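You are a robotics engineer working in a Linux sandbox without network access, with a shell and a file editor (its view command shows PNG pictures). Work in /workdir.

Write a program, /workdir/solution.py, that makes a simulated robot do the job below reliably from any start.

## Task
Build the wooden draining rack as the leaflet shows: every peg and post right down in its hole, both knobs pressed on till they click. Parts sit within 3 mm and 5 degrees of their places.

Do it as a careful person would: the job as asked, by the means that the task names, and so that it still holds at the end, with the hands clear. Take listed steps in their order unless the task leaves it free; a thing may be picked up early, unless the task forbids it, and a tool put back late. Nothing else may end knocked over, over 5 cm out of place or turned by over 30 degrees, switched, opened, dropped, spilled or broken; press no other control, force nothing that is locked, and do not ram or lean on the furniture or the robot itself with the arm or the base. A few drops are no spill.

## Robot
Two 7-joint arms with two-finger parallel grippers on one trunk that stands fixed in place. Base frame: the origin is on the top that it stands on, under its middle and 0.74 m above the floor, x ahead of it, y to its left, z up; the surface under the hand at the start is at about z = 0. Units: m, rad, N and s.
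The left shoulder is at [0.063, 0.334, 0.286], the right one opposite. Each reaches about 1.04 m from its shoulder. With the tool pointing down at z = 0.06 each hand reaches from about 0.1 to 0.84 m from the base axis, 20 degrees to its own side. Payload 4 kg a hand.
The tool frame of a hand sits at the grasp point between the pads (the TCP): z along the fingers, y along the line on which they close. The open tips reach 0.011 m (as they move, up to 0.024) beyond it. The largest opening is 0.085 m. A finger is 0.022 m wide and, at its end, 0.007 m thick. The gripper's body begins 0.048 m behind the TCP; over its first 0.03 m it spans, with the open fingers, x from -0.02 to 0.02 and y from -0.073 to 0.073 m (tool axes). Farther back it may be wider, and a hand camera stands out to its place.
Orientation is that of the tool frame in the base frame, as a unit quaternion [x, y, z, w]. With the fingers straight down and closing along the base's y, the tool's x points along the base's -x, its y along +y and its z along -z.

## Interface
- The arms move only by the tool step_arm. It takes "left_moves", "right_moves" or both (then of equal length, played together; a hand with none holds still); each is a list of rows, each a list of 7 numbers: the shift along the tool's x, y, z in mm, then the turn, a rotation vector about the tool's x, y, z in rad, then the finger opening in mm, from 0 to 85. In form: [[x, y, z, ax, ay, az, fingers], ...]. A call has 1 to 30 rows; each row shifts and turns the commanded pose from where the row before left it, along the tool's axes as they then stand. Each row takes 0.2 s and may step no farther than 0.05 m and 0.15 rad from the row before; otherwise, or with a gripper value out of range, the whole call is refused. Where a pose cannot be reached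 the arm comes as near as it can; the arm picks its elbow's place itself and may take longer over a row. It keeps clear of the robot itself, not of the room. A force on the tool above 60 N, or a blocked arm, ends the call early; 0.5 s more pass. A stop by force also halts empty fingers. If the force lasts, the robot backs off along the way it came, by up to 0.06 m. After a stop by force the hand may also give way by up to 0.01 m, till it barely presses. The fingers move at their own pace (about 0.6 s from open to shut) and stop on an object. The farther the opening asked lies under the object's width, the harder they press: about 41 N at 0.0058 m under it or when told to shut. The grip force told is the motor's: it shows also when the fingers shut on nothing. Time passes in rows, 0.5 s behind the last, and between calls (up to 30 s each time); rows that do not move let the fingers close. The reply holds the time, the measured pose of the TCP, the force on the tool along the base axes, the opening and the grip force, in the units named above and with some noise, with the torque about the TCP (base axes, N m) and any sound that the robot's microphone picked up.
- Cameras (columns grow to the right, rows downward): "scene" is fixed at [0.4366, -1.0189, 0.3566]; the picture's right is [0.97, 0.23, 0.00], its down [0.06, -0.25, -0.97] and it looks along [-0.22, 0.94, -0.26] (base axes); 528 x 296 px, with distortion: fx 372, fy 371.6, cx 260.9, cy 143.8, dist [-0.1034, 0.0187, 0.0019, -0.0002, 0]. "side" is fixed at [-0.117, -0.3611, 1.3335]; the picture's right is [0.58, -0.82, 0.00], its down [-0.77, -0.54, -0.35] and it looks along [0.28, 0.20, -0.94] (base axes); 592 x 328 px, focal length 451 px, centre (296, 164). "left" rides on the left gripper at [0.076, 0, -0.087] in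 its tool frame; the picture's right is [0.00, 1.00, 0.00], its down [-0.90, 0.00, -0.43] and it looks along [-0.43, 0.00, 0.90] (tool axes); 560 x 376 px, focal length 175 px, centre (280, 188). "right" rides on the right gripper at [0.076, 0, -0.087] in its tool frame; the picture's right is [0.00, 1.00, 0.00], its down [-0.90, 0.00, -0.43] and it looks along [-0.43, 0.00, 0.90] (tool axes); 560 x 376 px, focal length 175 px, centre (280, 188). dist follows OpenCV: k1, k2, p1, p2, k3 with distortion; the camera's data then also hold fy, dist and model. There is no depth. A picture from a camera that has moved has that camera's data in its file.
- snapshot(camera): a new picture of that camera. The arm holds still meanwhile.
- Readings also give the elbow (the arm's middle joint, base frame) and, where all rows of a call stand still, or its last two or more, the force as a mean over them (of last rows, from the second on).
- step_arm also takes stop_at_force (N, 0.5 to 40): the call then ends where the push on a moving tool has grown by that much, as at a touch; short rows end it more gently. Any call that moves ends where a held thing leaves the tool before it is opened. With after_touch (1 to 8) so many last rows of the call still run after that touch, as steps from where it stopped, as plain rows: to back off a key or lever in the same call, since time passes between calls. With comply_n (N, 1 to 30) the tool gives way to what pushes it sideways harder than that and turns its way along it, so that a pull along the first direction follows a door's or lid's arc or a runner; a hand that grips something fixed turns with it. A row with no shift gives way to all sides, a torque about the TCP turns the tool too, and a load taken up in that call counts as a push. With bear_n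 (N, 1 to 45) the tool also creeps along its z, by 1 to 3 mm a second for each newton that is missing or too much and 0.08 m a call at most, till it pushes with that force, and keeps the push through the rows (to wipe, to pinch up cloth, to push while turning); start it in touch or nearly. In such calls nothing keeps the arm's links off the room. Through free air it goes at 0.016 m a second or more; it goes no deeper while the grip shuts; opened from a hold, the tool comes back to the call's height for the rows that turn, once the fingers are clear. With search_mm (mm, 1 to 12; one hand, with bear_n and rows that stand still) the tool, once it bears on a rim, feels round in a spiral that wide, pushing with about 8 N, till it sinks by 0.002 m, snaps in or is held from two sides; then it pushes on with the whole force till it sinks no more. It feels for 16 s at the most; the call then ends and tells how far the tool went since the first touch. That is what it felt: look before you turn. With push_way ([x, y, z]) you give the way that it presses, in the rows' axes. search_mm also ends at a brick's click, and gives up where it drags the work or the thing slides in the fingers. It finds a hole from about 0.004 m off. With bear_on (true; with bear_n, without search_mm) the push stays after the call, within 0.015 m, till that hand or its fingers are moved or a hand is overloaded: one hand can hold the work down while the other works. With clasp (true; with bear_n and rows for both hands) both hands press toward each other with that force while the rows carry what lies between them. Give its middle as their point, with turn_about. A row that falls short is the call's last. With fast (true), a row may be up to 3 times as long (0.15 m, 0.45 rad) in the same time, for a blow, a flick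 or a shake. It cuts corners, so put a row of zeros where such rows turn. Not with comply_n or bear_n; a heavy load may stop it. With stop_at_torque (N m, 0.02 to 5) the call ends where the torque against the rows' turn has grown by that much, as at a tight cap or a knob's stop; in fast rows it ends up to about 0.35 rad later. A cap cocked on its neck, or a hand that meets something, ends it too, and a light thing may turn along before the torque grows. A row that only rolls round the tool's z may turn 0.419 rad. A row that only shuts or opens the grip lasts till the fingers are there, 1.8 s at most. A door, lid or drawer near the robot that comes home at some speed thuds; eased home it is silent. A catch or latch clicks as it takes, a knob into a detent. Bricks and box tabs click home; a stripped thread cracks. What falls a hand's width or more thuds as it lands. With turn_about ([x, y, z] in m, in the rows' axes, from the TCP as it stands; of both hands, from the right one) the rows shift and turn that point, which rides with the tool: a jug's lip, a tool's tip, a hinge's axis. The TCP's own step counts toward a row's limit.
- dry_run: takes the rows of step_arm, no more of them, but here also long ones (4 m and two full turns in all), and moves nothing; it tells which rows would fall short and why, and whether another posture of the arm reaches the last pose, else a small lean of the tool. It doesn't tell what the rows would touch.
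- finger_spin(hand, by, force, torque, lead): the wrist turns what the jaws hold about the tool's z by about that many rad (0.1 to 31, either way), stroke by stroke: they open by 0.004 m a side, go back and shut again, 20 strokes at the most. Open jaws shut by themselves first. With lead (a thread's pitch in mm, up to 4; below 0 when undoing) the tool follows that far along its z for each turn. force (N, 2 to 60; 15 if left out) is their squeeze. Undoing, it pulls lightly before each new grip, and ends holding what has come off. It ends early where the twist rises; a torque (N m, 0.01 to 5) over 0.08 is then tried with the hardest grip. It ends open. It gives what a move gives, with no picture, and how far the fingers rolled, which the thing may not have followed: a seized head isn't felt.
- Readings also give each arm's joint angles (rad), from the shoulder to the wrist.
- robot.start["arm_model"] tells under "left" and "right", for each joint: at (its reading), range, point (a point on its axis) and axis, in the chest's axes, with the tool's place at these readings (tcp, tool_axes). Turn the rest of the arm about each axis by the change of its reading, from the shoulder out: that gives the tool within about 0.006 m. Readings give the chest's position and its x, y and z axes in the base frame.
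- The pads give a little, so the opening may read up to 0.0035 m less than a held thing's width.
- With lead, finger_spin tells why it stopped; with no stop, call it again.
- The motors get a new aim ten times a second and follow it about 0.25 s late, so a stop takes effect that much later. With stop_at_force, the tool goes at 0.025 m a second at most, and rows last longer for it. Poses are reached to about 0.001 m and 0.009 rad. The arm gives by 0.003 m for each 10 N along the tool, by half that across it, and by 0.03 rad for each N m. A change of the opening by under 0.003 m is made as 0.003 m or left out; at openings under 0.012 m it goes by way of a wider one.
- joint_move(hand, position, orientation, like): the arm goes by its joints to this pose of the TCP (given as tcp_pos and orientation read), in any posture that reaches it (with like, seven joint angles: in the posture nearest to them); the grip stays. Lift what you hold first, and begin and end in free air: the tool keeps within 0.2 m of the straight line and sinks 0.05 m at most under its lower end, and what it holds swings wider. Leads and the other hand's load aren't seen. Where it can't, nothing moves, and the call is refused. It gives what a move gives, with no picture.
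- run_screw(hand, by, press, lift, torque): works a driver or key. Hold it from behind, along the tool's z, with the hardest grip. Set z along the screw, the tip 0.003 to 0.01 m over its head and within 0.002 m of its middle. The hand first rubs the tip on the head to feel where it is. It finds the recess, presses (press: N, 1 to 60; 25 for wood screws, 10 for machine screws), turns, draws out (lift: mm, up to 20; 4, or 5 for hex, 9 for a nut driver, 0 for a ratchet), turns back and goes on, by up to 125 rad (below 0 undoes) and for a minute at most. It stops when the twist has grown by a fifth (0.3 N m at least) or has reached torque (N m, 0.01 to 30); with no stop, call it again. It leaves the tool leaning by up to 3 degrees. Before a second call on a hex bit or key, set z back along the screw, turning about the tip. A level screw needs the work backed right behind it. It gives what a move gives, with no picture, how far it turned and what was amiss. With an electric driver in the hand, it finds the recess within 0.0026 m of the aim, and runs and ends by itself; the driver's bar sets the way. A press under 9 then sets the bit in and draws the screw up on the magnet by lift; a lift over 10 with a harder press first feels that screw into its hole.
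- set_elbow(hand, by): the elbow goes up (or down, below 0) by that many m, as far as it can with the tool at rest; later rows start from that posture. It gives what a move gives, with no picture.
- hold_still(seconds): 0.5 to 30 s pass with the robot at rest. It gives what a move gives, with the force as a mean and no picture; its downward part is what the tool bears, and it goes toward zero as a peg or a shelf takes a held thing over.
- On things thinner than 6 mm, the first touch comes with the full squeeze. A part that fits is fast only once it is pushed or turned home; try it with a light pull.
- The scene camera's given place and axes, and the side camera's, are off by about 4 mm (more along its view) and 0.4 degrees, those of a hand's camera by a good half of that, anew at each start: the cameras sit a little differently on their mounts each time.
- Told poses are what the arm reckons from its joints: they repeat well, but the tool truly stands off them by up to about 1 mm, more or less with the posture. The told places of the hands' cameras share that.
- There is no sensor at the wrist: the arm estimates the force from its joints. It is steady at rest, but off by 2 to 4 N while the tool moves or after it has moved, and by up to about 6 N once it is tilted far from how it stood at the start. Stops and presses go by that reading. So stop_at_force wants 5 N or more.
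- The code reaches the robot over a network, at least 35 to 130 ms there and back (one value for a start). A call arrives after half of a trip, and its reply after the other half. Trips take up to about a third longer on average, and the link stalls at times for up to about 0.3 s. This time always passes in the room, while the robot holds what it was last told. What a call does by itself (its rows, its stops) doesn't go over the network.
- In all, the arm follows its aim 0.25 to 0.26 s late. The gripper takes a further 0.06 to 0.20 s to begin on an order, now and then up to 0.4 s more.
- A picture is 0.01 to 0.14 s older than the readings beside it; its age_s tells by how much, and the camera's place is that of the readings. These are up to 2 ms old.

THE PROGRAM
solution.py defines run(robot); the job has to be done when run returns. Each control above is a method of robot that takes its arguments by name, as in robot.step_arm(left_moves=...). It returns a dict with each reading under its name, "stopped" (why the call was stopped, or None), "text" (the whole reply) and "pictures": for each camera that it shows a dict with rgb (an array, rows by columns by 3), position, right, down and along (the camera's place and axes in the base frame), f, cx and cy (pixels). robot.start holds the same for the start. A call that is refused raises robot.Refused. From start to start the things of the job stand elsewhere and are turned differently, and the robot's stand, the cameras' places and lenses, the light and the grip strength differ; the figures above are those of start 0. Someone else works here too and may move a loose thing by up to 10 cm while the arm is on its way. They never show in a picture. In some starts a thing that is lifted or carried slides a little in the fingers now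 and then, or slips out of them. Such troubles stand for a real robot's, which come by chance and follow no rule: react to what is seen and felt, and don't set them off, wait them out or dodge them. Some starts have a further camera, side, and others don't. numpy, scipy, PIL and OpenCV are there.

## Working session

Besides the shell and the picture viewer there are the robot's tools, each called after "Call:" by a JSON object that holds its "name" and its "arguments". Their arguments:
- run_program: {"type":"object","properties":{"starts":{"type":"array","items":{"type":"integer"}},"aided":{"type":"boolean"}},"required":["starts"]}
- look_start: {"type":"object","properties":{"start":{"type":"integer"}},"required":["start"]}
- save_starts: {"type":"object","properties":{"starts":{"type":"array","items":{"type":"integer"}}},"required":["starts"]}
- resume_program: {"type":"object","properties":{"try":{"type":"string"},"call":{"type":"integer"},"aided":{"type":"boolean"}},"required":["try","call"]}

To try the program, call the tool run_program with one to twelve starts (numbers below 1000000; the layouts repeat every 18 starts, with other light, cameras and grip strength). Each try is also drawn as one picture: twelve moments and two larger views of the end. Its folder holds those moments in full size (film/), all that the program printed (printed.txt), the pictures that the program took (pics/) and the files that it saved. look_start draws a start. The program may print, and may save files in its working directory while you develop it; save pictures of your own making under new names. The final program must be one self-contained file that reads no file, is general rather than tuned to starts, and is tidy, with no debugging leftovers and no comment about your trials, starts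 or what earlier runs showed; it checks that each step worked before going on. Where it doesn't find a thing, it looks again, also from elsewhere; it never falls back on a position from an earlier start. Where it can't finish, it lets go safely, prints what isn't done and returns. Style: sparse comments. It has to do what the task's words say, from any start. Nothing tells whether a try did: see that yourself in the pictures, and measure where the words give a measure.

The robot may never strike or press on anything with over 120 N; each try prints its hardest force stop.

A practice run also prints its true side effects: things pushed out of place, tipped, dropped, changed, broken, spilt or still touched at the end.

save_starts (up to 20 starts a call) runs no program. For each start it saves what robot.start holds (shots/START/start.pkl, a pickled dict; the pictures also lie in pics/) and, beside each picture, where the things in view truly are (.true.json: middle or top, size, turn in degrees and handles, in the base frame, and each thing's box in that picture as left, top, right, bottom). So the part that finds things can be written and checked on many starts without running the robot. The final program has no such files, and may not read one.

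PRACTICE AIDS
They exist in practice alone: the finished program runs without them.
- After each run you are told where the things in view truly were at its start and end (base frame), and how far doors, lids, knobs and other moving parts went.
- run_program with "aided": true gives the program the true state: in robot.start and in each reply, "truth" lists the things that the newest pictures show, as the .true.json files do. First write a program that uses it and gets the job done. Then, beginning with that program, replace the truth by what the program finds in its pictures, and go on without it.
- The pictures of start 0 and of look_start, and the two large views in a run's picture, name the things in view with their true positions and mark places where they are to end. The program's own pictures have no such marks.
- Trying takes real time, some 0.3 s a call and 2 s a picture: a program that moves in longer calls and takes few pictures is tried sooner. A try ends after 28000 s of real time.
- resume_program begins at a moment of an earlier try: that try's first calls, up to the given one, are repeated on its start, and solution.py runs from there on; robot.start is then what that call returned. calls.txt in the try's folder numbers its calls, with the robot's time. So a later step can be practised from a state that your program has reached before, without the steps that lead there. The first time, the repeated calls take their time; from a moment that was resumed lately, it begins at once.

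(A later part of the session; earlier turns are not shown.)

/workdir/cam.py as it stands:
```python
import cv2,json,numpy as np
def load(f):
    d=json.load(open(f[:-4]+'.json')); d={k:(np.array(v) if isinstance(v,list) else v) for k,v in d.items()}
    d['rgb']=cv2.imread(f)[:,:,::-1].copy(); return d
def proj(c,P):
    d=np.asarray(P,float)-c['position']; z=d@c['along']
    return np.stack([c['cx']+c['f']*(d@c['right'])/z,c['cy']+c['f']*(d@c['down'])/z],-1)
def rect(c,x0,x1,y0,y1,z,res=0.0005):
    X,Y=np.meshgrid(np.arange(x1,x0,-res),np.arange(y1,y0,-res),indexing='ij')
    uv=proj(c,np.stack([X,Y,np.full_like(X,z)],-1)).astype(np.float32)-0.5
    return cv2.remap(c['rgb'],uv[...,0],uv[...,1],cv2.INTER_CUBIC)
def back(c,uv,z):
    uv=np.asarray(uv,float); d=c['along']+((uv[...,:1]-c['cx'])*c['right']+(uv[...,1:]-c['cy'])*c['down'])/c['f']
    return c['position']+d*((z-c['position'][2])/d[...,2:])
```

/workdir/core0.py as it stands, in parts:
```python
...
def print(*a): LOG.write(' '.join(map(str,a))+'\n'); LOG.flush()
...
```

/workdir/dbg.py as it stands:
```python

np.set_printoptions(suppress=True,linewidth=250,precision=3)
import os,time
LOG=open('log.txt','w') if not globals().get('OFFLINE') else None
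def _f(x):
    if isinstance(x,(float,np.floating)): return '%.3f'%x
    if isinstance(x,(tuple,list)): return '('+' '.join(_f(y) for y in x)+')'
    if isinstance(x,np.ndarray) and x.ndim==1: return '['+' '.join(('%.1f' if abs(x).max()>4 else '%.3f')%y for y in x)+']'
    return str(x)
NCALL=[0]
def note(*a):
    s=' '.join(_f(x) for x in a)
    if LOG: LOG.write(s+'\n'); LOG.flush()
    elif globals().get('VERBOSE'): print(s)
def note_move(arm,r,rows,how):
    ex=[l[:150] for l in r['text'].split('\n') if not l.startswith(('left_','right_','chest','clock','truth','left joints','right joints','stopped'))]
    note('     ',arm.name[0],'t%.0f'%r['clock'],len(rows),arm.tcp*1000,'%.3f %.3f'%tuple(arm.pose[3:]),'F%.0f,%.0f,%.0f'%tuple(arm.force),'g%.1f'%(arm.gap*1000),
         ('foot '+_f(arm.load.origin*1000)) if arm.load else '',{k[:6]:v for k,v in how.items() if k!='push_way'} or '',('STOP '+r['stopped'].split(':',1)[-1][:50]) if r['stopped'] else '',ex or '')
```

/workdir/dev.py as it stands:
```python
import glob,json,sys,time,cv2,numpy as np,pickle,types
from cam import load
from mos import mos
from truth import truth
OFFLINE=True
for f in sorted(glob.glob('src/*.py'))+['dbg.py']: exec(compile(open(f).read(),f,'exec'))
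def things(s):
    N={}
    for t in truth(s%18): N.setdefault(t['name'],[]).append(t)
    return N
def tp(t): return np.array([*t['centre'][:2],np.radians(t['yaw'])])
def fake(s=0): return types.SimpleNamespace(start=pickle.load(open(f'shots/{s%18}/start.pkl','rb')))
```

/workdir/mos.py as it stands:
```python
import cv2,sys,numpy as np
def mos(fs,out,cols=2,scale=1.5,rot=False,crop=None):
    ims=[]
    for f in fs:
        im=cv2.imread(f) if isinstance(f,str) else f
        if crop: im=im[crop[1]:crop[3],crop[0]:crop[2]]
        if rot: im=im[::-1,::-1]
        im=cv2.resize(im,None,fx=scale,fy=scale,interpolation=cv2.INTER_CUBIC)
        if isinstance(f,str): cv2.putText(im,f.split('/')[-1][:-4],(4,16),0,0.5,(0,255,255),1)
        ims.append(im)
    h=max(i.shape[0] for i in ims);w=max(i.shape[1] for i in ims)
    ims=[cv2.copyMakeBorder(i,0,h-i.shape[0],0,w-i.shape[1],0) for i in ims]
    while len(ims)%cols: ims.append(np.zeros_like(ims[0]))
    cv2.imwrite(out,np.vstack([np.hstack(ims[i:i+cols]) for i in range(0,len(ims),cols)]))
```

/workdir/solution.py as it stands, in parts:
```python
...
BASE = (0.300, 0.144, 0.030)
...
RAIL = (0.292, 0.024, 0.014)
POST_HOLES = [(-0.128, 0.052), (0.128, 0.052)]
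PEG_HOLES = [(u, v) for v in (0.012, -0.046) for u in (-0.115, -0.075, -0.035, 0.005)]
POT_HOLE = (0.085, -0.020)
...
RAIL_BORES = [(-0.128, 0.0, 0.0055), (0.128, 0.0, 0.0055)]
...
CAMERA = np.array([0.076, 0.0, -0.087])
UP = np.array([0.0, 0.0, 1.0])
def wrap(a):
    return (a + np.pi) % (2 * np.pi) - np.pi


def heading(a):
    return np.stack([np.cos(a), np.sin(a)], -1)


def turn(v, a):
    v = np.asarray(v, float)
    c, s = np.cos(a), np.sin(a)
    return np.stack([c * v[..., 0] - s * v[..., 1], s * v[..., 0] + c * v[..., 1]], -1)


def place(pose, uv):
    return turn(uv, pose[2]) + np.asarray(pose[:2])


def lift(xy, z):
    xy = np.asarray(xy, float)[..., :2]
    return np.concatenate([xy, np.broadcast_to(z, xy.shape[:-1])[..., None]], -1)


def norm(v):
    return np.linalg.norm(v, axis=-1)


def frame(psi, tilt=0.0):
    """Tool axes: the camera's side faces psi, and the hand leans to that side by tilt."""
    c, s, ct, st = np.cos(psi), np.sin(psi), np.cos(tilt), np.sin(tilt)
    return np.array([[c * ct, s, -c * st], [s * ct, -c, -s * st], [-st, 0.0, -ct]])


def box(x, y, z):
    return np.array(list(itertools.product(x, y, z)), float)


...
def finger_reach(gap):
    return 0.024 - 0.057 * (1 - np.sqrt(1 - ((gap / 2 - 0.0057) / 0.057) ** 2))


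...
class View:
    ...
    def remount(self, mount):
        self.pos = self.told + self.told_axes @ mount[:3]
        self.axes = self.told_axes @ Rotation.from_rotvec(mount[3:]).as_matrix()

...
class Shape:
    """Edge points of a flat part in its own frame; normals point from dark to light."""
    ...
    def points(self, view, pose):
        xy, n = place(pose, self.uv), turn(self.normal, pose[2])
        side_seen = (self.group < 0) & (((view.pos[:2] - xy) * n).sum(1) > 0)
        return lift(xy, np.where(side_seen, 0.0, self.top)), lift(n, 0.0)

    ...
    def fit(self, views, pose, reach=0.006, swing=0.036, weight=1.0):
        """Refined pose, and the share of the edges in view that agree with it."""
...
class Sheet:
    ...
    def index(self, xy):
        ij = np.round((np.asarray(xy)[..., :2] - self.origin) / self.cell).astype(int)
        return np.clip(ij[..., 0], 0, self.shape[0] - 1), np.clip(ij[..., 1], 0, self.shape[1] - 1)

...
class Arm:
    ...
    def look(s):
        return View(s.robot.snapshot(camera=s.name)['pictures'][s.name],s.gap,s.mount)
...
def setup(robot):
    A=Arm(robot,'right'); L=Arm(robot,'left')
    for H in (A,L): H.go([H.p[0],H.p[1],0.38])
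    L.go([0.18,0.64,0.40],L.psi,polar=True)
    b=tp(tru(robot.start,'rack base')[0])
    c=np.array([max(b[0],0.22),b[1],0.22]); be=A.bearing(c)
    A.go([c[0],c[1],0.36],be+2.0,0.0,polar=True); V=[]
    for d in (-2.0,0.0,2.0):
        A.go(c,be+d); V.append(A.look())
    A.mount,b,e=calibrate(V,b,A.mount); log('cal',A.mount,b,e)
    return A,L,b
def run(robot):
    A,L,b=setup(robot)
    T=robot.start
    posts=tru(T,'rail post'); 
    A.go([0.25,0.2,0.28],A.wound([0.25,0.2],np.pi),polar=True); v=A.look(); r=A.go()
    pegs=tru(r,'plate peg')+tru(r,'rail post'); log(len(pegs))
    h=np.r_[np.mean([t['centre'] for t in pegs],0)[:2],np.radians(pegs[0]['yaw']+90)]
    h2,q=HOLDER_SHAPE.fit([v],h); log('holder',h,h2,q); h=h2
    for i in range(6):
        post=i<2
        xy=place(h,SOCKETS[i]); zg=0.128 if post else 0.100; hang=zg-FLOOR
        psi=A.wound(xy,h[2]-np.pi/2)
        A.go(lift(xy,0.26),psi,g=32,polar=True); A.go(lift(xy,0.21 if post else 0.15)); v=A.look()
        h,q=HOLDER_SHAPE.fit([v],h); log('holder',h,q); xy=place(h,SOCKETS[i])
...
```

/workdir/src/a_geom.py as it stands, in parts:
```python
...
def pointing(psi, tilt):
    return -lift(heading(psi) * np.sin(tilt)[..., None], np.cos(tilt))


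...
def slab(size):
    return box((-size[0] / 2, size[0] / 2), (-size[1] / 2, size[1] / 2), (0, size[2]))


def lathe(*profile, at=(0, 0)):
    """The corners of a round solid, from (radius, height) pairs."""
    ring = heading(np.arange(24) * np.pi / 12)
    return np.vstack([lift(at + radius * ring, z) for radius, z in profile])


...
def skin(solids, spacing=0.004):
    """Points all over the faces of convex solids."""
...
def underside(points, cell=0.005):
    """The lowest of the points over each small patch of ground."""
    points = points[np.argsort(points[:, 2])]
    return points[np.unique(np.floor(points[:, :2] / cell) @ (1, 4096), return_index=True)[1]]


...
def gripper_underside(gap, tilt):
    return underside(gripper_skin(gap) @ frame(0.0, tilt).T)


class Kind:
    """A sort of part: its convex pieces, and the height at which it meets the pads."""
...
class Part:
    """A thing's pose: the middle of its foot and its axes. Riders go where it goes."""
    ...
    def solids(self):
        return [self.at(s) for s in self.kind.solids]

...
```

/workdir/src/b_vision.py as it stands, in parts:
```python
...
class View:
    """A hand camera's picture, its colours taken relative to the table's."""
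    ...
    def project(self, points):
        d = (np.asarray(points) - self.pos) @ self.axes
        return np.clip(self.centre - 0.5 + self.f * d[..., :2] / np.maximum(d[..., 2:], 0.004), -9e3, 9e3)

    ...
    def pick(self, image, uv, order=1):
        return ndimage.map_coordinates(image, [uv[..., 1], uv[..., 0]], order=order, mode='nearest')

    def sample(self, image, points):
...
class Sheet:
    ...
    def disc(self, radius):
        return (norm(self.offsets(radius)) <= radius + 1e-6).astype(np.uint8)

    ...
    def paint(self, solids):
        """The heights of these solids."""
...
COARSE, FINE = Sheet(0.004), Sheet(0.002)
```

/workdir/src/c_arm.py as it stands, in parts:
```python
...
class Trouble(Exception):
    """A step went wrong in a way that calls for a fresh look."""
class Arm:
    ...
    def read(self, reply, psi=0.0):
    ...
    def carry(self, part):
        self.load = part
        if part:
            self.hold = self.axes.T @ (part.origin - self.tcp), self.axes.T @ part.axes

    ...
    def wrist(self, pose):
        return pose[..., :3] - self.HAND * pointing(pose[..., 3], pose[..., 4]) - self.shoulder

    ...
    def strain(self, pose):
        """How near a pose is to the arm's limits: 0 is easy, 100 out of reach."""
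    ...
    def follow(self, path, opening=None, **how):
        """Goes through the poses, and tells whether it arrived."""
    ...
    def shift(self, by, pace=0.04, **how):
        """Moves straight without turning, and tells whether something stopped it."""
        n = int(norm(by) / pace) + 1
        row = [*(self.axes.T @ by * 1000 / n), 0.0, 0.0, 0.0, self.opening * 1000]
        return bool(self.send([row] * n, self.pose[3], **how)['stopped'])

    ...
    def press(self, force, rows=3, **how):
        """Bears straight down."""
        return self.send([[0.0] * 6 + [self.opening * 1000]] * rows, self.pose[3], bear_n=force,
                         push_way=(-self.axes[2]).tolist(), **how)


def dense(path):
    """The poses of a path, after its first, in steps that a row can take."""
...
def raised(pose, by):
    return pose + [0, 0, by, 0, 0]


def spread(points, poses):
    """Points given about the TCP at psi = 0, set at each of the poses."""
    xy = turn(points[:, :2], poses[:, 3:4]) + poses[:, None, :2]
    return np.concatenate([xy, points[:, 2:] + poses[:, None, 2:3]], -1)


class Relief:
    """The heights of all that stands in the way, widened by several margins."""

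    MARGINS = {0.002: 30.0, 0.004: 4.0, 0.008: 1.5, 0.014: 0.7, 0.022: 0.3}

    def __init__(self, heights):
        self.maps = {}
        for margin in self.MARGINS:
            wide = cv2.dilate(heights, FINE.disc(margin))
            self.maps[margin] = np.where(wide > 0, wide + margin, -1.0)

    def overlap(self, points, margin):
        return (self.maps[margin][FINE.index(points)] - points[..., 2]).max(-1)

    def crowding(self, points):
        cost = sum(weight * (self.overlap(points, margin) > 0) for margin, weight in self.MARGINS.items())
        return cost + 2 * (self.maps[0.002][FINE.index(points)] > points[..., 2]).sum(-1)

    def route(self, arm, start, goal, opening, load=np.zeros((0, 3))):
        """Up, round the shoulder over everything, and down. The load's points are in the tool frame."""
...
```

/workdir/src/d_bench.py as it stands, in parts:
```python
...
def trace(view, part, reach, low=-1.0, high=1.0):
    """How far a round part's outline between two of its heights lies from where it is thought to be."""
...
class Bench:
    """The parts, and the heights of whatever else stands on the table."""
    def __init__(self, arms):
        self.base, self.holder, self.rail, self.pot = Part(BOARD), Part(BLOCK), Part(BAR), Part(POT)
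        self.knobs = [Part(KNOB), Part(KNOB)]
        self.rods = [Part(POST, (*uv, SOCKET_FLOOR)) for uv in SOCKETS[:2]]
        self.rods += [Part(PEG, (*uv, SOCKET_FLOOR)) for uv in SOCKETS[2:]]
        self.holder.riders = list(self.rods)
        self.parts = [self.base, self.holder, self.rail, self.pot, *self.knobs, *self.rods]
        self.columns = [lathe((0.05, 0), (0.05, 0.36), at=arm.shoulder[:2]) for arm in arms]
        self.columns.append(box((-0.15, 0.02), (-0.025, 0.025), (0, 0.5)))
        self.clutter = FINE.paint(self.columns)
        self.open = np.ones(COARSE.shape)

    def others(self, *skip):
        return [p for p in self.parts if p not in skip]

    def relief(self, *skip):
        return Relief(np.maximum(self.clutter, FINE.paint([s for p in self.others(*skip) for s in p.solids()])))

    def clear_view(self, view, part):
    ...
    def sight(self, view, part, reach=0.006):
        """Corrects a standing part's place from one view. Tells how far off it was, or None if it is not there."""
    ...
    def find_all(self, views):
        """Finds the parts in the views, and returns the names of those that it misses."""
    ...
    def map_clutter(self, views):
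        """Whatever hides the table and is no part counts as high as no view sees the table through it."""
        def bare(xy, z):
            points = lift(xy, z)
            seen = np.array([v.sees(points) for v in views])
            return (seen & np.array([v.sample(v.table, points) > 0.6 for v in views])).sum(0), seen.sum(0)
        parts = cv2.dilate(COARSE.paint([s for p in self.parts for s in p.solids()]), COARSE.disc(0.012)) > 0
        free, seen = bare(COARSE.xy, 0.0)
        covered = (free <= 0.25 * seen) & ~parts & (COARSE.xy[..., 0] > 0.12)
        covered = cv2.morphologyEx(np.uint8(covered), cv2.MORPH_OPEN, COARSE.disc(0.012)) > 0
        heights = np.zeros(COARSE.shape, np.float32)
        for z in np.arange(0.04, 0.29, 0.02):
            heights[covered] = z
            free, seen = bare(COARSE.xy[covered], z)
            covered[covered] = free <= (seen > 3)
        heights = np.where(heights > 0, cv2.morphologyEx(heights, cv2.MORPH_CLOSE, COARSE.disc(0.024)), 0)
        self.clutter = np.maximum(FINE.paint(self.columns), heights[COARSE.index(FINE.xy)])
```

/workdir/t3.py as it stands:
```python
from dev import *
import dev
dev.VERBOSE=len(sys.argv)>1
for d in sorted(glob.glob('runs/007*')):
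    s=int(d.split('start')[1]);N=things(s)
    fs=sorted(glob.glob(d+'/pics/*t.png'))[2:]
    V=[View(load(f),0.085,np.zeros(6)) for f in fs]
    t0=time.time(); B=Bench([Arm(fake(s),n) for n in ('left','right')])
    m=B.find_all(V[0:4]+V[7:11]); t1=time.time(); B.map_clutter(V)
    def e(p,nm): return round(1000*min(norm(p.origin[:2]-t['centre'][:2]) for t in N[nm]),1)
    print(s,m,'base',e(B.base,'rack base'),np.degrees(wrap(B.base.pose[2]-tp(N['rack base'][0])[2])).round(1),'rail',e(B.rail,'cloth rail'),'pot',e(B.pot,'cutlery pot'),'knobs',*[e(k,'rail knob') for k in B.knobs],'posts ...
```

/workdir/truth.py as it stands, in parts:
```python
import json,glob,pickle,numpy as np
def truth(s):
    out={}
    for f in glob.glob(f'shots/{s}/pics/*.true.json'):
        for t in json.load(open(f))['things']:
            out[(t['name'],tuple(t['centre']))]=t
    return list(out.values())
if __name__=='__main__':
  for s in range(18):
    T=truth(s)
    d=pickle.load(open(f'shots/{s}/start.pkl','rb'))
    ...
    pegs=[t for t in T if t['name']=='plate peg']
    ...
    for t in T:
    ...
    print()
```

```bash
cd /workdir && python3 - <<'EOF'
s=open('/workdir/src/b_vision.py').read()
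s=s.replace('''        return ndimage.map_coordinates(image, [uv[..., 1], uv[..., 0]], order=order, mode='nearest')
''','''        values = ndimage.map_coordinates(image, uv.reshape(-1, 2).T[::-1], order=order, mode='nearest')
        return values.reshape(uv.shape[:-1])
''')
open('/workdir/src/b_vision.py','w').write(s)
EOF
python3 t3.py v | grep -v "find"; python3 t3.py v | head -12 
```

```text
   face (92.491 -115.572)
18 [] base 5.0 -0.0 rail 8.0 pot 3.0 knobs 2.7 2.3 posts 7.9 7.5 3.0 0.7
   face (-67.354 93.331)
19 [] base 4.3 0.1 rail 3.8 pot 6.6 knobs 2.3 2.9 posts 2.4 2.5 3.1 0.6
   face (111.387 -44.052)
23 [] base 0.8 -0.0 rail 1.6 pot 3.5 knobs 1.1 4.1 posts 2.1 2.2 2.9 0.7
   face (173.822 -176.000)
25 [] base 1.1 0.7 rail 1.7 pot 3.4 knobs 0.7 2.1 posts 2.8 3.0 3.0 0.7
   face (-78.074 143.841)
26 [] base 2.9 0.0 rail 3.8 pot 1.1 knobs 2.9 2.0 posts 1.0 1.1 3.1 0.6
   face (80.146 -93.561)
30 [] base 0.7 0.3 rail 2.4 pot 1.0 knobs 2.0 2.3 posts 1.6 1.3 3.2 0.5
   face (-83.589 157.253)
35 [] base 0.7 -0.5 rail 3.3 pot 3.1 knobs 1.1 0.8 posts 2.3 1.6 3.1 0.6
   face (119.414 -90.488)
45 [] base 1.0 0.2 rail 0.7 pot 2.1 knobs 0.8 0.3 posts 1.4 0.4 3.1 0.6
   find base 0.796 [0.272 -0.197 1.954] 0.209
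   find base 0.796 [0.3 -0.2 5.1] 0.496
   find base 0.574 [0.296 -0.247 1.984] 0.096
   find base 0.574 [0.3 -0.2 5.1] 0.272
   find base 0.568 [0.257 -0.161 1.951] 0.119
   find base 0.568 [0.3 -0.2 5.1] 0.262
   find holder 0.549 [0.241 0.077 2.870] 0.656
   find holder 0.369 [0.195 0.091 2.871] 0.432
   find holder 0.359 [0.283 0.066 2.867] 0.372
   find rail 0.741 [0.453 -0.185 1.476] 0.478
   find rail 0.593 [0.458 -0.141 1.475] 0.286
   find rail 0.588 [0.449 -0.232 1.476] 0.463
```

```bash
cd /workdir && cat > src/e_job.py <<'EOF'


# ---------------------------------------------------------------- the job

TILTS = {PEG: (0.15, 0.3, 0.0, 0.45, -0.15, 0.6), POST: (0.0, 0.15, 0.3, -0.15, 0.45),
         KNOB: (0.0, 0.15, -0.15, 0.3, -0.3, 0.45, -0.45, 0.6, -0.6, 0.7, -0.7),
         POT: (0.0, 0.15, -0.15, 0.3, -0.3, 0.45, 0.6), BAR: (-0.3, -0.45)}
HOVER = 0.008


def pinch_pose(kind, point, psi, tilt):
    psi, tilt = np.broadcast_arrays(psi, tilt)
    return np.concatenate([point - kind.pinch * pointing(psi, tilt), psi[..., None], tilt[..., None]], -1)


class Job:
    def __init__(self, robot):
        self.arms = [Arm(robot, name) for name in ('right', 'left')]
        self.bench = Bench(self.arms)
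        self.active = None

    # ---- getting about

    def load_points(self, arm):
        return underside(skin(arm.load.solids(), 0.008), 0.008) - arm.tcp if arm.load else np.zeros((0, 3))

    def path(self, arm, goal):
        return self.bench.relief(arm.load).route(arm, arm.pose, goal, arm.opening, self.load_points(arm) @ arm.axes)

    def travel(self, arm, goal, opening=None):
        if self.active not in (None, arm):
            self.park(self.active)
        self.active = arm
        path = self.path(arm, goal)
        if not arm.can(path) or not arm.follow(path, opening):
            raise Trouble('the %s arm could not get there' % arm.name)

    def rest(self, arm):
        return np.r_[arm.shoulder[:2] + (0.12, 0.31 * arm.side), 0.40, 1.2 * arm.side, 0.0]

    def park(self, arm):
        arm.follow(self.path(arm, self.rest(arm)))
        self.active = None

    def nudge(self, arm, target):
        """Brings the foot of the held part to the target."""
        for _ in range(4):
            miss = target - arm.load.origin
            if norm(miss[:2]) < 0.0003 and abs(miss[2]) < 0.0015:
                break
            arm.shift(miss, stop_at_force=10)

    # ---- looking round

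    def survey(self):
        bench, views = self.bench, {}
        bench.clutter = np.maximum(bench.clutter, 0.28)
        for arm in self.arms:
            arm.follow([np.r_[arm.tcp[:2], max(arm.tcp[2], 0.38), arm.pose[3:]]], 0.085)
        for arm in sorted(self.arms, key=lambda a: -a.side * a.tcp[1]):
            self.park(arm)
        for arm in self.arms:
            s, views[arm] = arm.side, []
            for pose in ((0.30, 0.42 * s, 0.36, 0, 0.15), (0.30, 0.15 * s, 0.36, 0, 0.15),
                         (0.30, 0.02 * s, 0.36, -1.57 * s, 0), (0.33, 0.22 * s, 0.36, -2.9 * s, 0)):
                self.travel(arm, np.array(pose))
                views[arm].append(arm.look())
        every = sum(views.values(), [])
        missed = bench.find_all(every)
        if missed:
            raise Trouble('cannot find the ' + ', '.join(missed))
        bench.map_clutter(every)
        for arm in self.arms[::-1]:
            close = self.calibrate(arm)
            views[arm] += close
            for view in views[arm]:
                view.remount(arm.mount)
        bench.find_all(every)
        bench.map_clutter(sum(views.values(), []))

    def calibrate(self, arm):
        base = self.bench.base
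        over = np.r_[max(base.origin[0], 0.22), base.origin[1], 0.22, 0.0, 0.0]
        out = arm.wrist(over)[:2]
        over[:2] += out / norm(out) * max(0.29 - norm(out), 0)
        views = []
        for roll in (-2.0, 0.0, 2.0):
            over[3] = arm.bearing(over) + roll * arm.side
            self.travel(arm, over)
            views.append(arm.look())
        arm.mount, pose, rms = calibrate(views, base.pose, arm.mount)
        note('cal', arm.name, arm.mount * 1000, pose, rms)
        base.put(pose)
        return views

    # ---- choosing a grasp

    def rate(self, arm, relief, poses, opening, foot):
        """The cost of having the hand at each pose, with the camera's view of the foot unbroken."""
        hand = spread(gripper_underside(opening, poses[0, 4]), poses)
        eye = spread((frame(0.0, poses[0, 4]) @ CAMERA)[None], poses)
        ray = foot + np.linspace(0.15, 1, 18)[:, None] * (eye - foot)
        hidden = relief.overlap(ray, 0.004) > 0
        return (np.maximum(arm.strain(poses), arm.strain(raised(poses, 0.05))) + relief.crowding(hand) + 5 * hidden)

    def grasps(self, part, seat):
        """Ways to bring the part's foot to the seat, the best first: (arm, pose to pick, pose to place)."""
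        kind, relief, options = part.kind, self.bench.relief(part), []
        for arm, (rank, tilt) in itertools.product(self.arms, enumerate(TILTS[kind])):
            low = (finger_reach(kind.width) - kind.pinch) * np.cos(tilt) + 0.011 * abs(np.sin(tilt))
            grip = max(kind.grip, low + 0.003)
            ends = []
            for foot, yaw in ((part.origin, part.pose[2]), (seat, self.bench.base.pose[2])):
                bearing = arm.bearing(np.r_[foot, 0, 0])
                if kind is BAR:
                    psi = bearing + wrap(yaw + np.array([0, np.pi]) - bearing)
                    point = foot + lift(0.012 * heading(psi), grip)
                else:
                    psi, point = bearing + np.arange(-3.1, 3.11, 0.1), foot + grip * UP
                poses = pinch_pose(kind, point, psi, tilt)
                top = lift(foot, max(foot[2], BASE[2]) + HOVER)
                cost = self.rate(arm, relief, poses, kind.opening, top) + 0.1 * abs(psi - bearing)
                ends.append([(cost[i], poses[i]) for i in np.argsort(cost)[[0, 1] if kind is BAR else [0, 4]]])
            for (a, pick), (b, put) in itertools.product(*ends):
                options.append((a + b + 0.35 * rank + 0.7 * (arm is not self.active), arm, pick, put))
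        options.sort(key=lambda o: o[0])
        note('plan', kind.name, *[(o[0], o[1].name[0], o[2][4]) for o in options[:3]])
        return [o[1:] for o in options if o[0] < 100]

    # ---- picking up

    def hover(self, part, pose):
        return raised(pose, part.solids()[-1][:, 2].max() + 0.047 - pose[2])

    def approach(self, part, seat):
        """Takes a hand to above the part, and returns it with its poses to pick and to place."""
        for arm, pick, put in self.grasps(part, seat)[:12]:
            over = self.hover(part, pick)
            if self.active not in (None, arm):
                self.park(self.active)
            if not arm.can(dense([*self.path(arm, over), pick])):
                continue
            self.travel(arm, over, part.kind.opening)
            load = (underside(skin(part.solids(), 0.008), 0.008) - pick[:3]) @ frame(*pick[3:])
            onward = self.bench.relief(part).route(arm, pick, raised(put, 0.03), part.kind.width, load)
            if arm.can(dense([pick, *onward, put])):
                return arm, pick, put
        raise Trouble('no hand can bring the %s to its place' % part.kind.name)

    def pick(self, part, seat):
        bench, kind = self.bench, part.kind
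        arm, pick, put = self.approach(part, seat)
        stand = bench.holder if part in bench.holder.riders else part
        before = part.pose
        if bench.sight(arm.look(), stand) is None:
            raise Trouble('the %s is not where it was' % stand.kind.name)
        swing = wrap(part.pose[2] - before[2])
        pick = np.r_[part.origin[:2] + turn(pick[:2] - before[:2], swing), pick[2], pick[3] + swing, pick[4]]
        arm.follow([np.r_[pick[:2], arm.tcp[2], pick[3:]]])
        if arm.shift(pick[:3] - arm.tcp, stop_at_force=8):
            raise Trouble('the hand met something on its way to the %s' % kind.name)
        arm.grip(0.0)
        if abs(arm.gap - kind.width + 0.001) > 0.003:
            raise Trouble('the %s is not between the fingers' % kind.name)
        if part in bench.holder.riders:
            bench.holder.riders.remove(part)
        part.origin -= arm.axes[:, 1] * (arm.axes[:, 1] @ (part.at((0, 0, kind.grip)) - arm.tcp))
        arm.carry(part)
        arm.shift(0.025 * UP, 0.01)
        return arm, put

    # ---- putting in

    def gauge(self, arm, view, reach):
        """Corrects where the held part's foot is."""
        part = arm.load
        move, agree = trace(view, part, reach, high=0.025)
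        head = trace(view, part, reach, low=part.kind.height - 0.012)
        note('   gauge', move * 1000, agree, 'head', head[0] * 1000, head[1])
        if agree > 0.5:
            part.origin = part.origin + move
            arm.carry(part)
        return agree > 0.5

    def align(self, arm, spot):
        """Brings the foot of the held part to a spot given in the base's frame."""
        for reach in (0.006, 0.003, 0.003):
            view = arm.look()
            if self.bench.sight(view, self.bench.base) is None:
                raise Trouble('the base is not where it was')
            self.gauge(arm, view, reach)
            miss = norm((self.bench.base.at(spot) - arm.load.origin)[:2])
            self.nudge(arm, self.bench.base.at(spot))
            if miss < 0.001:
                break

    def release(self, arm):
        part = arm.load
        arm.carry(None)
        self.bench.base.riders.append(part)
        arm.grip(part.kind.opening - 0.004)
        arm.shift((self.hover(part, arm.pose) - arm.pose)[:3])

    def plug(self, part, hole):
        base = self.bench.base
        arm, put = self.pick(part, base.at((*hole, HOLE_FLOOR)))
        self.travel(arm, raised(put, BASE[2] + HOVER - HOLE_FLOOR))
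        for attempt in range(3):
            self.align(arm, (*hole, BASE[2] + HOVER))
            arm.shift((HOLE_FLOOR - 0.006 - part.origin[2]) * UP, 0.004, stop_at_force=14)
            note('RESULT', part.kind.name, attempt, (part.origin - base.at((*hole, HOLE_FLOOR))) * 1000)
            if part.origin[2] > HOLE_FLOOR + 0.006:
                arm.look()
                arm.press(15, search_mm=4)
                note('RESULT search', (part.origin - base.at((*hole, HOLE_FLOOR))) * 1000)
            if part.origin[2] < HOLE_FLOOR + 0.006:
                break
            arm.shift((BASE[2] + HOVER - part.origin[2]) * UP)
        else:
            raise Trouble('the %s does not go into its hole' % part.kind.name)
        arm.press(20)
        part.origin, part.axes = base.at((*hole, HOLE_FLOOR)), np.eye(3)
        self.release(arm)
        view = arm.look()
        self.bench.sight(view, base)
        note('   check', *trace(view, part, 0.003, 0.025, 0.06))

    def fit_rail(self):
        bench = self.bench
        rail, base = bench.rail, bench.base
        seat = np.r_[np.mean(POST_HOLES, 0), RAIL_LEVEL]
        arm, put = self.pick(rail, base.at(seat))
        top = HOLE_FLOOR + POST.height
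        aside = raised(put, top + HOVER - RAIL_LEVEL)
        aside[:3] += 0.035 * base.axes[:, 1]
        self.travel(arm, aside)
        view = arm.look()
        bench.sight(view, base)
        pose, agree = Shape(RAIL, RAIL_BORES, 0.6, rail.origin[2]).fit([view], rail.pose, 0.005, 0.024)
        note('   rail', (pose - rail.pose) * 1000, agree)
        rail.put(pose)
        arm.carry(rail)
        for _ in range(3):
            swing = wrap(2 * (base.pose[2] - rail.pose[2])) / 2
            note('   swing', swing * 1000)
            if abs(swing) < 0.0015:
                break
            arm.follow([arm.pose + [0, 0, 0, swing, 0]])
        self.nudge(arm, base.at(lift(seat, top + 0.004)))
        note('   swing', wrap(2 * (base.pose[2] - rail.pose[2])) / 2 * 1000)
        arm.look()
        arm.shift((RAIL_LEVEL - 0.012 - rail.origin[2]) * UP, 0.004, stop_at_force=12)
        note('RESULT rail', (rail.origin - base.at(seat)) * 1000)
        arm.look()
        if rail.origin[2] > RAIL_LEVEL + 0.008:
            arm.press(12, search_mm=4)
            note('RESULT search', (rail.origin - base.at(seat)) * 1000)
            arm.look()
        arm.press(15)
        rail.origin, rail.axes = base.at(seat), base.axes
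        self.release(arm)
        arm.look()

    def fit_knob(self, knob, hole):
        bench, base = self.bench, self.bench.base
        seat = (*hole, RAIL_LEVEL + RAIL[2])
        arm, put = self.pick(knob, base.at(seat))
        self.travel(arm, raised(put, 0.03))
        view = arm.look()
        bench.sight(view, base)
        self.gauge(arm, view, 0.005)
        self.nudge(arm, base.at((*hole, HOLE_FLOOR + POST.height + 0.003)))
        arm.look()
        arm.shift((seat[2] - 0.008 - knob.origin[2]) * UP, 0.003, stop_at_force=10)
        note('RESULT knob', (knob.origin - base.at(seat)) * 1000)
        arm.press(30, 6)
        note('RESULT press', (knob.origin - base.at(seat)) * 1000)
        knob.origin, knob.axes = base.at(seat), np.eye(3)
        self.release(arm)
        arm.look()

    def build(self):
        bench = self.bench
        self.survey()
        for post, hole in zip(bench.rods, POST_HOLES):
            self.plug(post, hole)
        self.fit_rail()
        for knob, hole in zip(bench.knobs, POST_HOLES):
            self.fit_knob(knob, hole)
        for peg, hole in zip(bench.rods[2:], PEG_HOLES):
            self.plug(peg, hole)
        self.plug(bench.pot, POT_HOLE)
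        self.park(self.active)


def run(robot):
    try:
        Job(robot).build()
    except Trouble as e:
        print('Not done:', e)
EOF
cat > mk.sh <<'EOF'
cat src/*.py dbg.py $1 > solution.py && python3 -m py_compile solution.py
EOF
sh mk.sh
cat > t4.py <<'EOF'
from dev import *
import dev
for s in range(18):
    N=things(s); J=Job(fake(s)); B=J.bench
    B.base.put(tp(N['rack base'][0])); B.rail.put(tp(N['cloth rail'][0])); B.pot.put(tp(N['cutlery pot'][0]))
    for k,t in zip(B.knobs,N['rail knob']): k.put(tp(t))
    pc=np.mean([t['centre'] for t in N['plate peg']+N['rail post']],0); d=np.mean([t['centre'] for t in N['rail post']],0)-pc
    B.holder.put(np.r_[pc[:2],np.arctan2(d[1],d[0])])
    for t in N.get('rack leaflet',[]):
        p=Part(Kind('l',[slab(t['size'])]),lift(tp(t),0),tp(t)[2]); B.clutter=np.maximum(B.clutter,FINE.paint(p.solids()))
    seq=[(p,(*h,HOLE_FLOOR)) for p,h in zip(B.rods,POST_HOLES)]+[(B.rail,(0,0.052,RAIL_LEVEL))]+[(k,(*h,0.162)) for k,h in zip(B.knobs,POST_HOLES)]+[(p,(*h,HOLE_FLOOR)) for p,h in zip(B.rods[2:],PEG_HOLES)]+[(B.pot,(*POT_HOLE,HOLE_FLOOR))]
    out=[];L=[]
    dev.note=lambda *a: L.append(a)
    t0=time.time()
    for p,seat in seq:
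        g=J.grasps(p,B.base.at(seat)); c=L[-1][2]
        out.append('%s%s%d:%.0f'%(p.kind.name[:1].upper() if p.kind is not PEG else '',c[1],c[2]*20/3,c[0])); 
        if g: J.active=g[0][0]
        p.origin=B.base.at(seat); p.axes=B.base.axes
    print(s,*out,round(time.time()-t0,1))
EOF
python3 t4.py
```

```text
0 Pl1:1 Pr0:1 Rr-3:148 Kr4:4 Kr2:2 l3:4 l1:1 l1:2 l1:1 l1:0 l1:0 l1:0 l1:0 Pr0:4 3.8
1 Pl0:1 Pl1:1 Rl-2:4 Kl0:3 Kl-2:4 l3:4 l1:1 l1:2 l1:1 l1:0 l1:0 l1:0 l2:1 Pr1:3 3.0
2 Pl1:2 Pl0:0 Rl-2:1 Kl0:3 Kl2:2 r2:4 l1:2 l1:2 l2:2 r1:1 r1:2 r1:2 r1:1 Pr1:1 3.1
3 Pl0:2 Pl0:0 Rl-2:73 Kl-2:5 Kl-2:4 l2:3 l1:1 l1:2 l1:1 r1:1 l2:1 l3:2 l3:2 Pl-2:2 3.0
4 Pl0:1 Pl0:0 Rl-3:53 Kl0:3 Kl1:4 l3:4 l1:1 l1:2 l2:2 l2:2 l3:2 l2:1 r1:2 Pr1:2 3.1
5 Pl1:1 Pl0:0 Rl-2:4 Kl0:3 Kl1:4 r3:4 r1:2 r1:2 r1:1 r1:1 r1:1 r1:2 r1:2 Pl1:2 3.1
6 Pl0:1 Pl0:0 Rr-2:222 Kl-2:3 Kl-2:3 l2:4 r1:2 r1:2 r1:1 r1:1 r1:1 r1:1 r1:1 Pr1:1 3.1
7 Pl0:1 Pl0:0 Rl-3:51 Kl1:3 Kr4:6 l-1:13 l0:3 l1:2 l1:1 l1:2 l1:1 l2:1 l1:0 Pr3:3 3.1
8 Pl0:1 Pl0:0 Rr-2:86 Kl1:3 Kr0:2 l3:4 l1:1 l1:1 l1:1 l1:0 l1:1 l1:1 l2:1 Pl2:2 3.0
9 Pl0:1 Pl0:0 Rl-2:0 Kl0:3 Kl-1:4 l2:3 l1:1 l1:2 l1:1 l1:1 l1:0 l1:1 l1:0 Pl-2:2 3.0
10 Pl1:1 Pl0:0 Rl-2:7 Kl0:1 Kl-2:2 l3:3 l1:1 l1:1 l2:1 l2:1 r1:1 r1:1 r1:1 Pr1:2 3.0
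11 Pl0:1 Pl0:0 Rl-2:0 Kl0:1 Kl-2:3 l3:3 l1:1 l1:2 l1:1 l1:0 l1:0 l2:1 l1:0 Pl2:2 2.9
12 Pl1:2 Pl2:1 Rr-2:1 Kr0:3 Kr1:3 l2:4 l1:1 l2:2 l1:1 l2:2 l2:1 r2:3 l3:3 Pl1:1 2.8
13 Pl0:1 Pl0:0 Rl-2:0 Kl0:1 Kl2:2 l3:3 l1:1 l1:1 l1:1 l1:0 l1:0 l1:0 l2:1 Pl1:1 2.9
14 Pl0:2 Pl0:1 Rl-2:67 Kl0:3 Kl1:4 l2:4 l1:2 l1:2 l1:1 l1:1 l1:0 l1:1 l2:1 Pl1:2 3.1
15 Pl1:2 Pl0:0 Rl-3:141 Kl2:2 Kl1:2 l2:4 l1:1 l1:2 l2:1 r1:2 r1:1 r1:2 r1:1 Pr1:2 3.2
16 Pl0:1 Pl0:0 Rl-2:1 Kl0:3 Kl-1:4 r3:4 l1:2 l1:2 l2:2 r1:1 r1:2 r1:1 r1:1 Pr1:1 3.0
17 Pl1:1 Pl1:0 Rl-2:1 Kl0:1 Kl1:2 l3:3 l1:1 l1:1 l1:1 l2:1 r1:2 r1:1 r1:1 Pr2:1 3.1
```

```bash
cd /workdir && cat > t5.py <<'EOF'
from dev import *
d='runs/007_start18'; t=things(18)['rack leaflet'][0]; print(t['centre'],t['yaw'],t['size'])
fs=sorted(glob.glob(d+'/pics/*t.png'))[2:]
out=[]
for f in (fs[0],fs[8]):
    c=load(f); v=View(c,0.085,np.zeros(6)); im=cv2.resize(c['rgb'][...,::-1],None,fx=1.5,fy=1.5)
    for back,col in ((0.08,(0,0,255)),(0.12,(0,255,0)),(0.16,(255,0,0))):
        P=np.array([[-.21,-.0965,0],[-.21,-.0965+back,.265],[.21,-.0965+back,.265],[.21,-.0965,0]])
        P=lift(place(tp(t),P[:,:2]),P[:,2]); cv2.polylines(im,[np.int32(v.project(P)*1.5)],True,col)
    out.append(im)
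mos(out,'viz/a.png',2,1)
EOF
python3 t5.py
```

```text
[0.588, -0.193, 0.133] -91.0 [0.42, 0.193, 0.265]
```

View /workdir/viz/a.png

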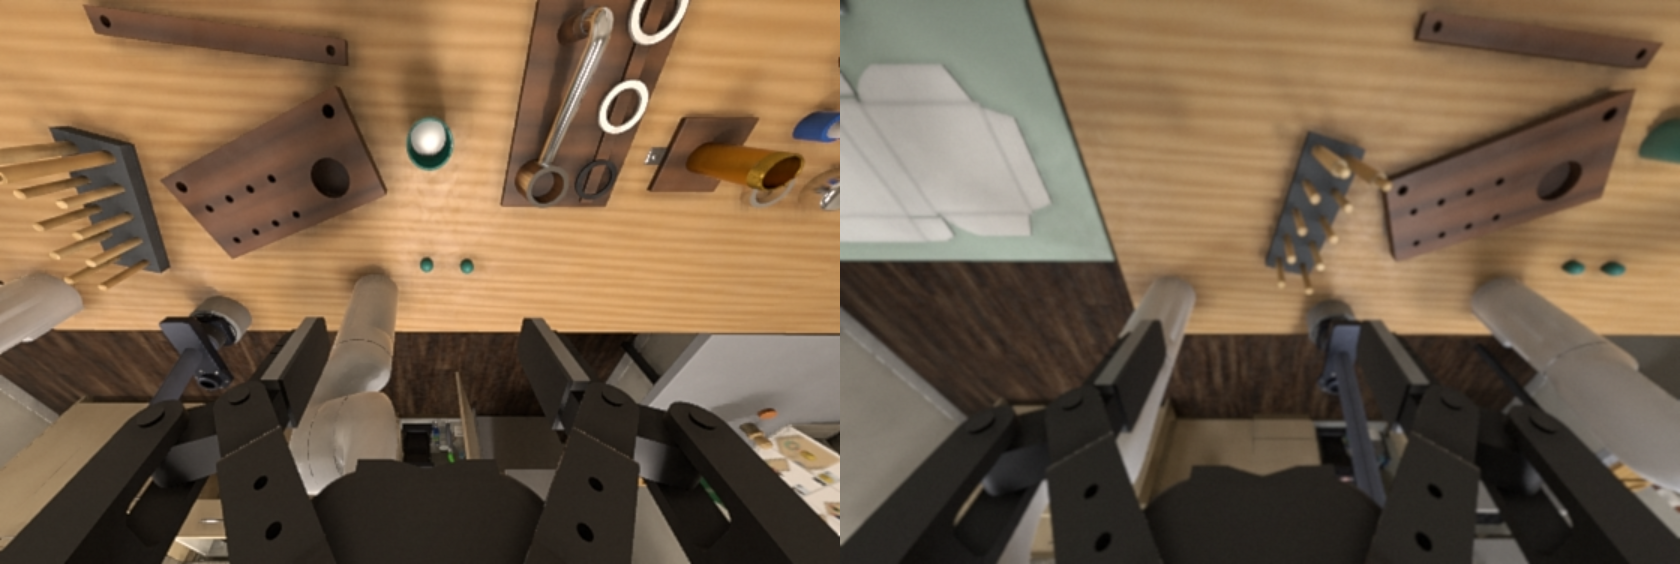

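```bash
cd /workdir && sed -i 's/(fs\[0\],fs\[8\])/(fs[2],fs[10])/; s/mos(out,.viz\/a.png.,2,1)/mos(out,"viz\/a.png",2,0.75)/' t5.py && python3 t5.py
```

```text
[0.588, -0.193, 0.133] -91.0 [0.42, 0.193, 0.265]
```

View /workdir/viz/a.png

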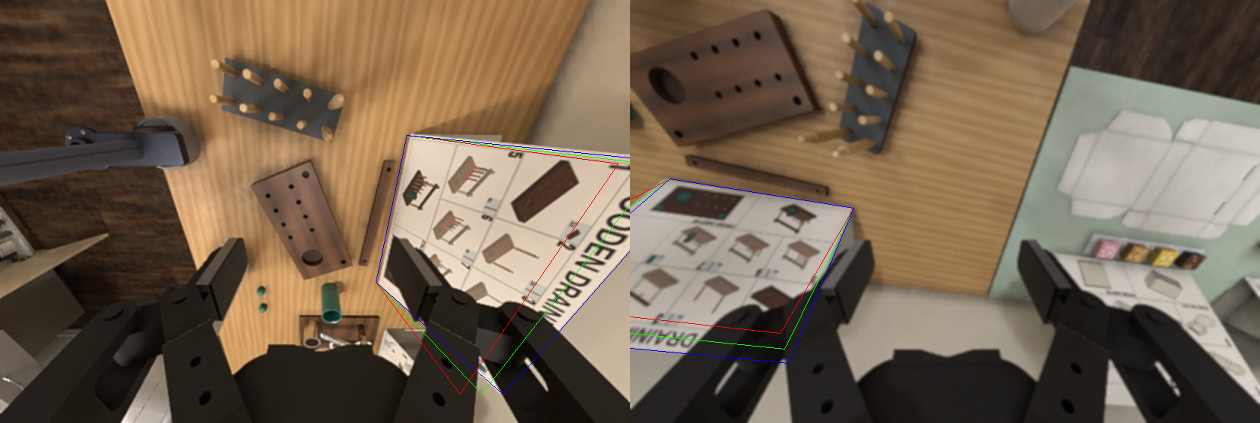

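```bash
cd /workdir && python3 - <<'EOF'
s=open('src/c_arm.py').read()
s=s.replace('''    """The heights of all that stands in the way, widened by several margins."""

    MARGINS = {0.002: 30.0, 0.004: 4.0, 0.008: 1.5, 0.014: 0.7, 0.022: 0.3}

    def __init__(self, heights):
        self.maps = {}
        for margin in self.MARGINS:
            wide = cv2.dilate(heights, FINE.disc(margin))
''','''    """The heights of all that stands in the way, widened by several margins; the widest assumes the worst."""

    MARGINS = {0.002: 30.0, 0.004: 4.0, 0.008: 1.5, 0.014: 0.7, 0.022: 0.3}

    def __init__(self, likely, worst):
        self.maps = {}
        for margin in self.MARGINS:
            wide = cv2.dilate(likely if margin < 0.02 else worst, FINE.disc(margin))
''')
s=s.replace('''        return cost + 2 * (self.maps[0.002][FINE.index(points)] > points[..., 2]).sum(-1)
''','''        inside = [(self.maps[margin][FINE.index(points)] > points[..., 2]).sum(-1) for margin in (0.002, 0.022)]
        return cost + inside[0] + 0.01 * inside[1]
''')
open('src/c_arm.py','w').write(s)
s=open('src/d_bench.py').read()
s=s.replace('''        self.columns.append(box((-0.15, 0.02), (-0.025, 0.025), (0, 0.5)))
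        self.clutter = FINE.paint(self.columns)
''','''        self.columns += [lathe((0.042, 0), (0.042, 0.12)), box((-0.15, 0.02), (-0.02, 0.02), (0, 0.5))]
        self.clutter = np.full(FINE.shape, 0.28, np.float32)
''')
s=s.replace('''        return Relief(np.maximum(self.clutter, FINE.paint([s for p in self.others(*skip) for s in p.solids()])))
''','''        known = FINE.paint(self.columns + [s for p in self.others(*skip) for s in p.solids()])
        inward = cv2.distanceTransform(np.uint8(self.clutter > 0), cv2.DIST_L2, 5) * FINE.cell
        return Relief(np.maximum(known, np.minimum(self.clutter, 0.02 + 1.7 * inward)), np.maximum(known, self.clutter))
''')
s=s.replace("self.clutter = np.maximum(FINE.paint(self.columns), heights[COARSE.index(FINE.xy)])","self.clutter = heights[COARSE.index(FINE.xy)]")
open('src/d_bench.py','w').write(s)
s=open('src/e_job.py').read()
s=s.replace("        bench.clutter = np.maximum(bench.clutter, 0.28)\n","")
open('src/e_job.py','w').write(s)
s=open('t4.py').read()
s=s.replace("    for t in N.get(","    B.clutter*=0\n    for t in N.get(")
open('t4.py','w').write(s)
EOF
python3 t4.py | cut -c1-26 | paste - - - ; sh mk.sh
```

```text
0 Pl1:2 Pr0:1 Rr-2:5 Kr4:4	1 Pl0:1 Pl1:1 Rl-2:4 Kl0:3	2 Pl1:2 Pl0:0 Rl-2:1 Kl0:3
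3 Pl0:2 Pl0:0 Rr-2:3 Kl-2:	4 Pl0:1 Pl0:0 Rl-2:2 Kl0:3	5 Pl1:2 Pl0:0 Rl-2:1 Kl0:3
6 Pl0:1 Pl0:0 Rl-2:9 Kl-2:	7 Pl0:1 Pl0:0 Rl-2:1 Kl1:4	8 Pl0:1 Pl0:0 Rl-2:3 Kl-1:
9 Pl0:1 Pl0:0 Rl-2:0 Kl0:3	10 Pl1:2 Pl0:0 Rr-2:2 Kl0:	11 Pl0:1 Pl0:0 Rl-2:0 Kl0:
12 Pl1:2 Pl2:1 Rr-2:1 Kr0:	13 Pl0:1 Pl0:0 Rl-2:0 Kl0:	14 Pl0:2 Pl0:1 Rl-2:1 Kl0:
15 Pl1:2 Pl0:0 Rl-2:4 Kl2:	16 Pl0:1 Pl0:0 Rl-2:1 Kl0:	17 Pl1:2 Pl1:0 Rl-2:1 Kl0:
```

Call:
{"name": "run_program", "arguments": {"starts": [22]}}

```text
start 22: the program ran to its end; ended at 578 s after 398 calls; force stops 0; side effects: none; picture: runs/009_start22/film.png
truly, at the start (base frame, m): rack base middle [0.238, -0.025, 0.015], turned -78.0 degrees; plate peg middle [0.143, 0.183, 0.056], turned -78.0 degrees; plate peg middle [0.133, 0.227, 0.056], turned -78.0 degrees; plate peg middle [0.187, 0.192, 0.056], turned -78.0 degrees; plate peg middle [0.177, 0.236, 0.056], turned -78.0 degrees; plate peg middle [0.231, 0.202, 0.056], turned -78.0 degrees; plate peg middle [0.221, 0.246, 0.056], turned -78.0 degrees; plate peg middle [0.275, 0.211, 0.056], turned -78.0 degrees; plate peg middle [0.265, 0.255, 0.056], turned -78.0 degrees; rail post middle [0.319, 0.221, 0.089], turned -78.0 degrees; rail post middle [0.309, 0.265, 0.089], turned -78.0 degrees; cloth rail middle [0.428, -0.094, 0.007], turned 84.0 degrees; cutlery pot middle [0.326, -0.272, 0.048], turned 132.0 degrees; rail knob middle [0.156, -0.224, 0.013], turned -62.0 degrees; rail knob middle [0.254, -0.308, 0.013], turned 55.0 degrees; rack leaflet middle [0.587, -0.04, 0.133], turned -90.0 degrees
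truly, at the end (base frame, m): rack base middle [0.238, -0.025, 0.015], turned -78.0 degrees; plate peg middle [0.186, 0.0, 0.058], turned 100.0 degrees; plate peg middle [0.195, -0.039, 0.058], turned 38.0 degrees; plate peg middle [0.169, 0.078, 0.058], turned 88.0 degrees; plate peg middle [0.177, 0.039, 0.058], turned 18.0 degrees; plate peg middle [0.242, 0.012, 0.058], turned 150.0 degrees; plate peg middle [0.251, -0.027, 0.058], turned 116.0 degrees; plate peg middle [0.226, 0.09, 0.058], turned 124.0 degrees; plate peg middle [0.234, 0.051, 0.058], turned 124.0 degrees; rail post middle [0.262, 0.112, 0.091], turned -34.0 degrees; rail post middle [0.316, -0.139, 0.091], turned -124.0 degrees; cloth rail middle [0.29, -0.013, 0.152], turned 102.0 degrees; cutlery pot middle [0.238, -0.113, 0.058], turned -80.0 degrees; rail knob middle [0.316, -0.139, 0.172], turned -124.0 degrees; rail knob middle [0.262, 0.112, 0.172], turned -150.0 degrees; base seal middle [0.238, -0.53, 0.023], turned -90.0 degrees
truly, parts that move: white pizza box lid flap turns from 90 (shut) to 0 (open) degrees: 0 at the start, 0 to 0 on the way, 0 at the end
```

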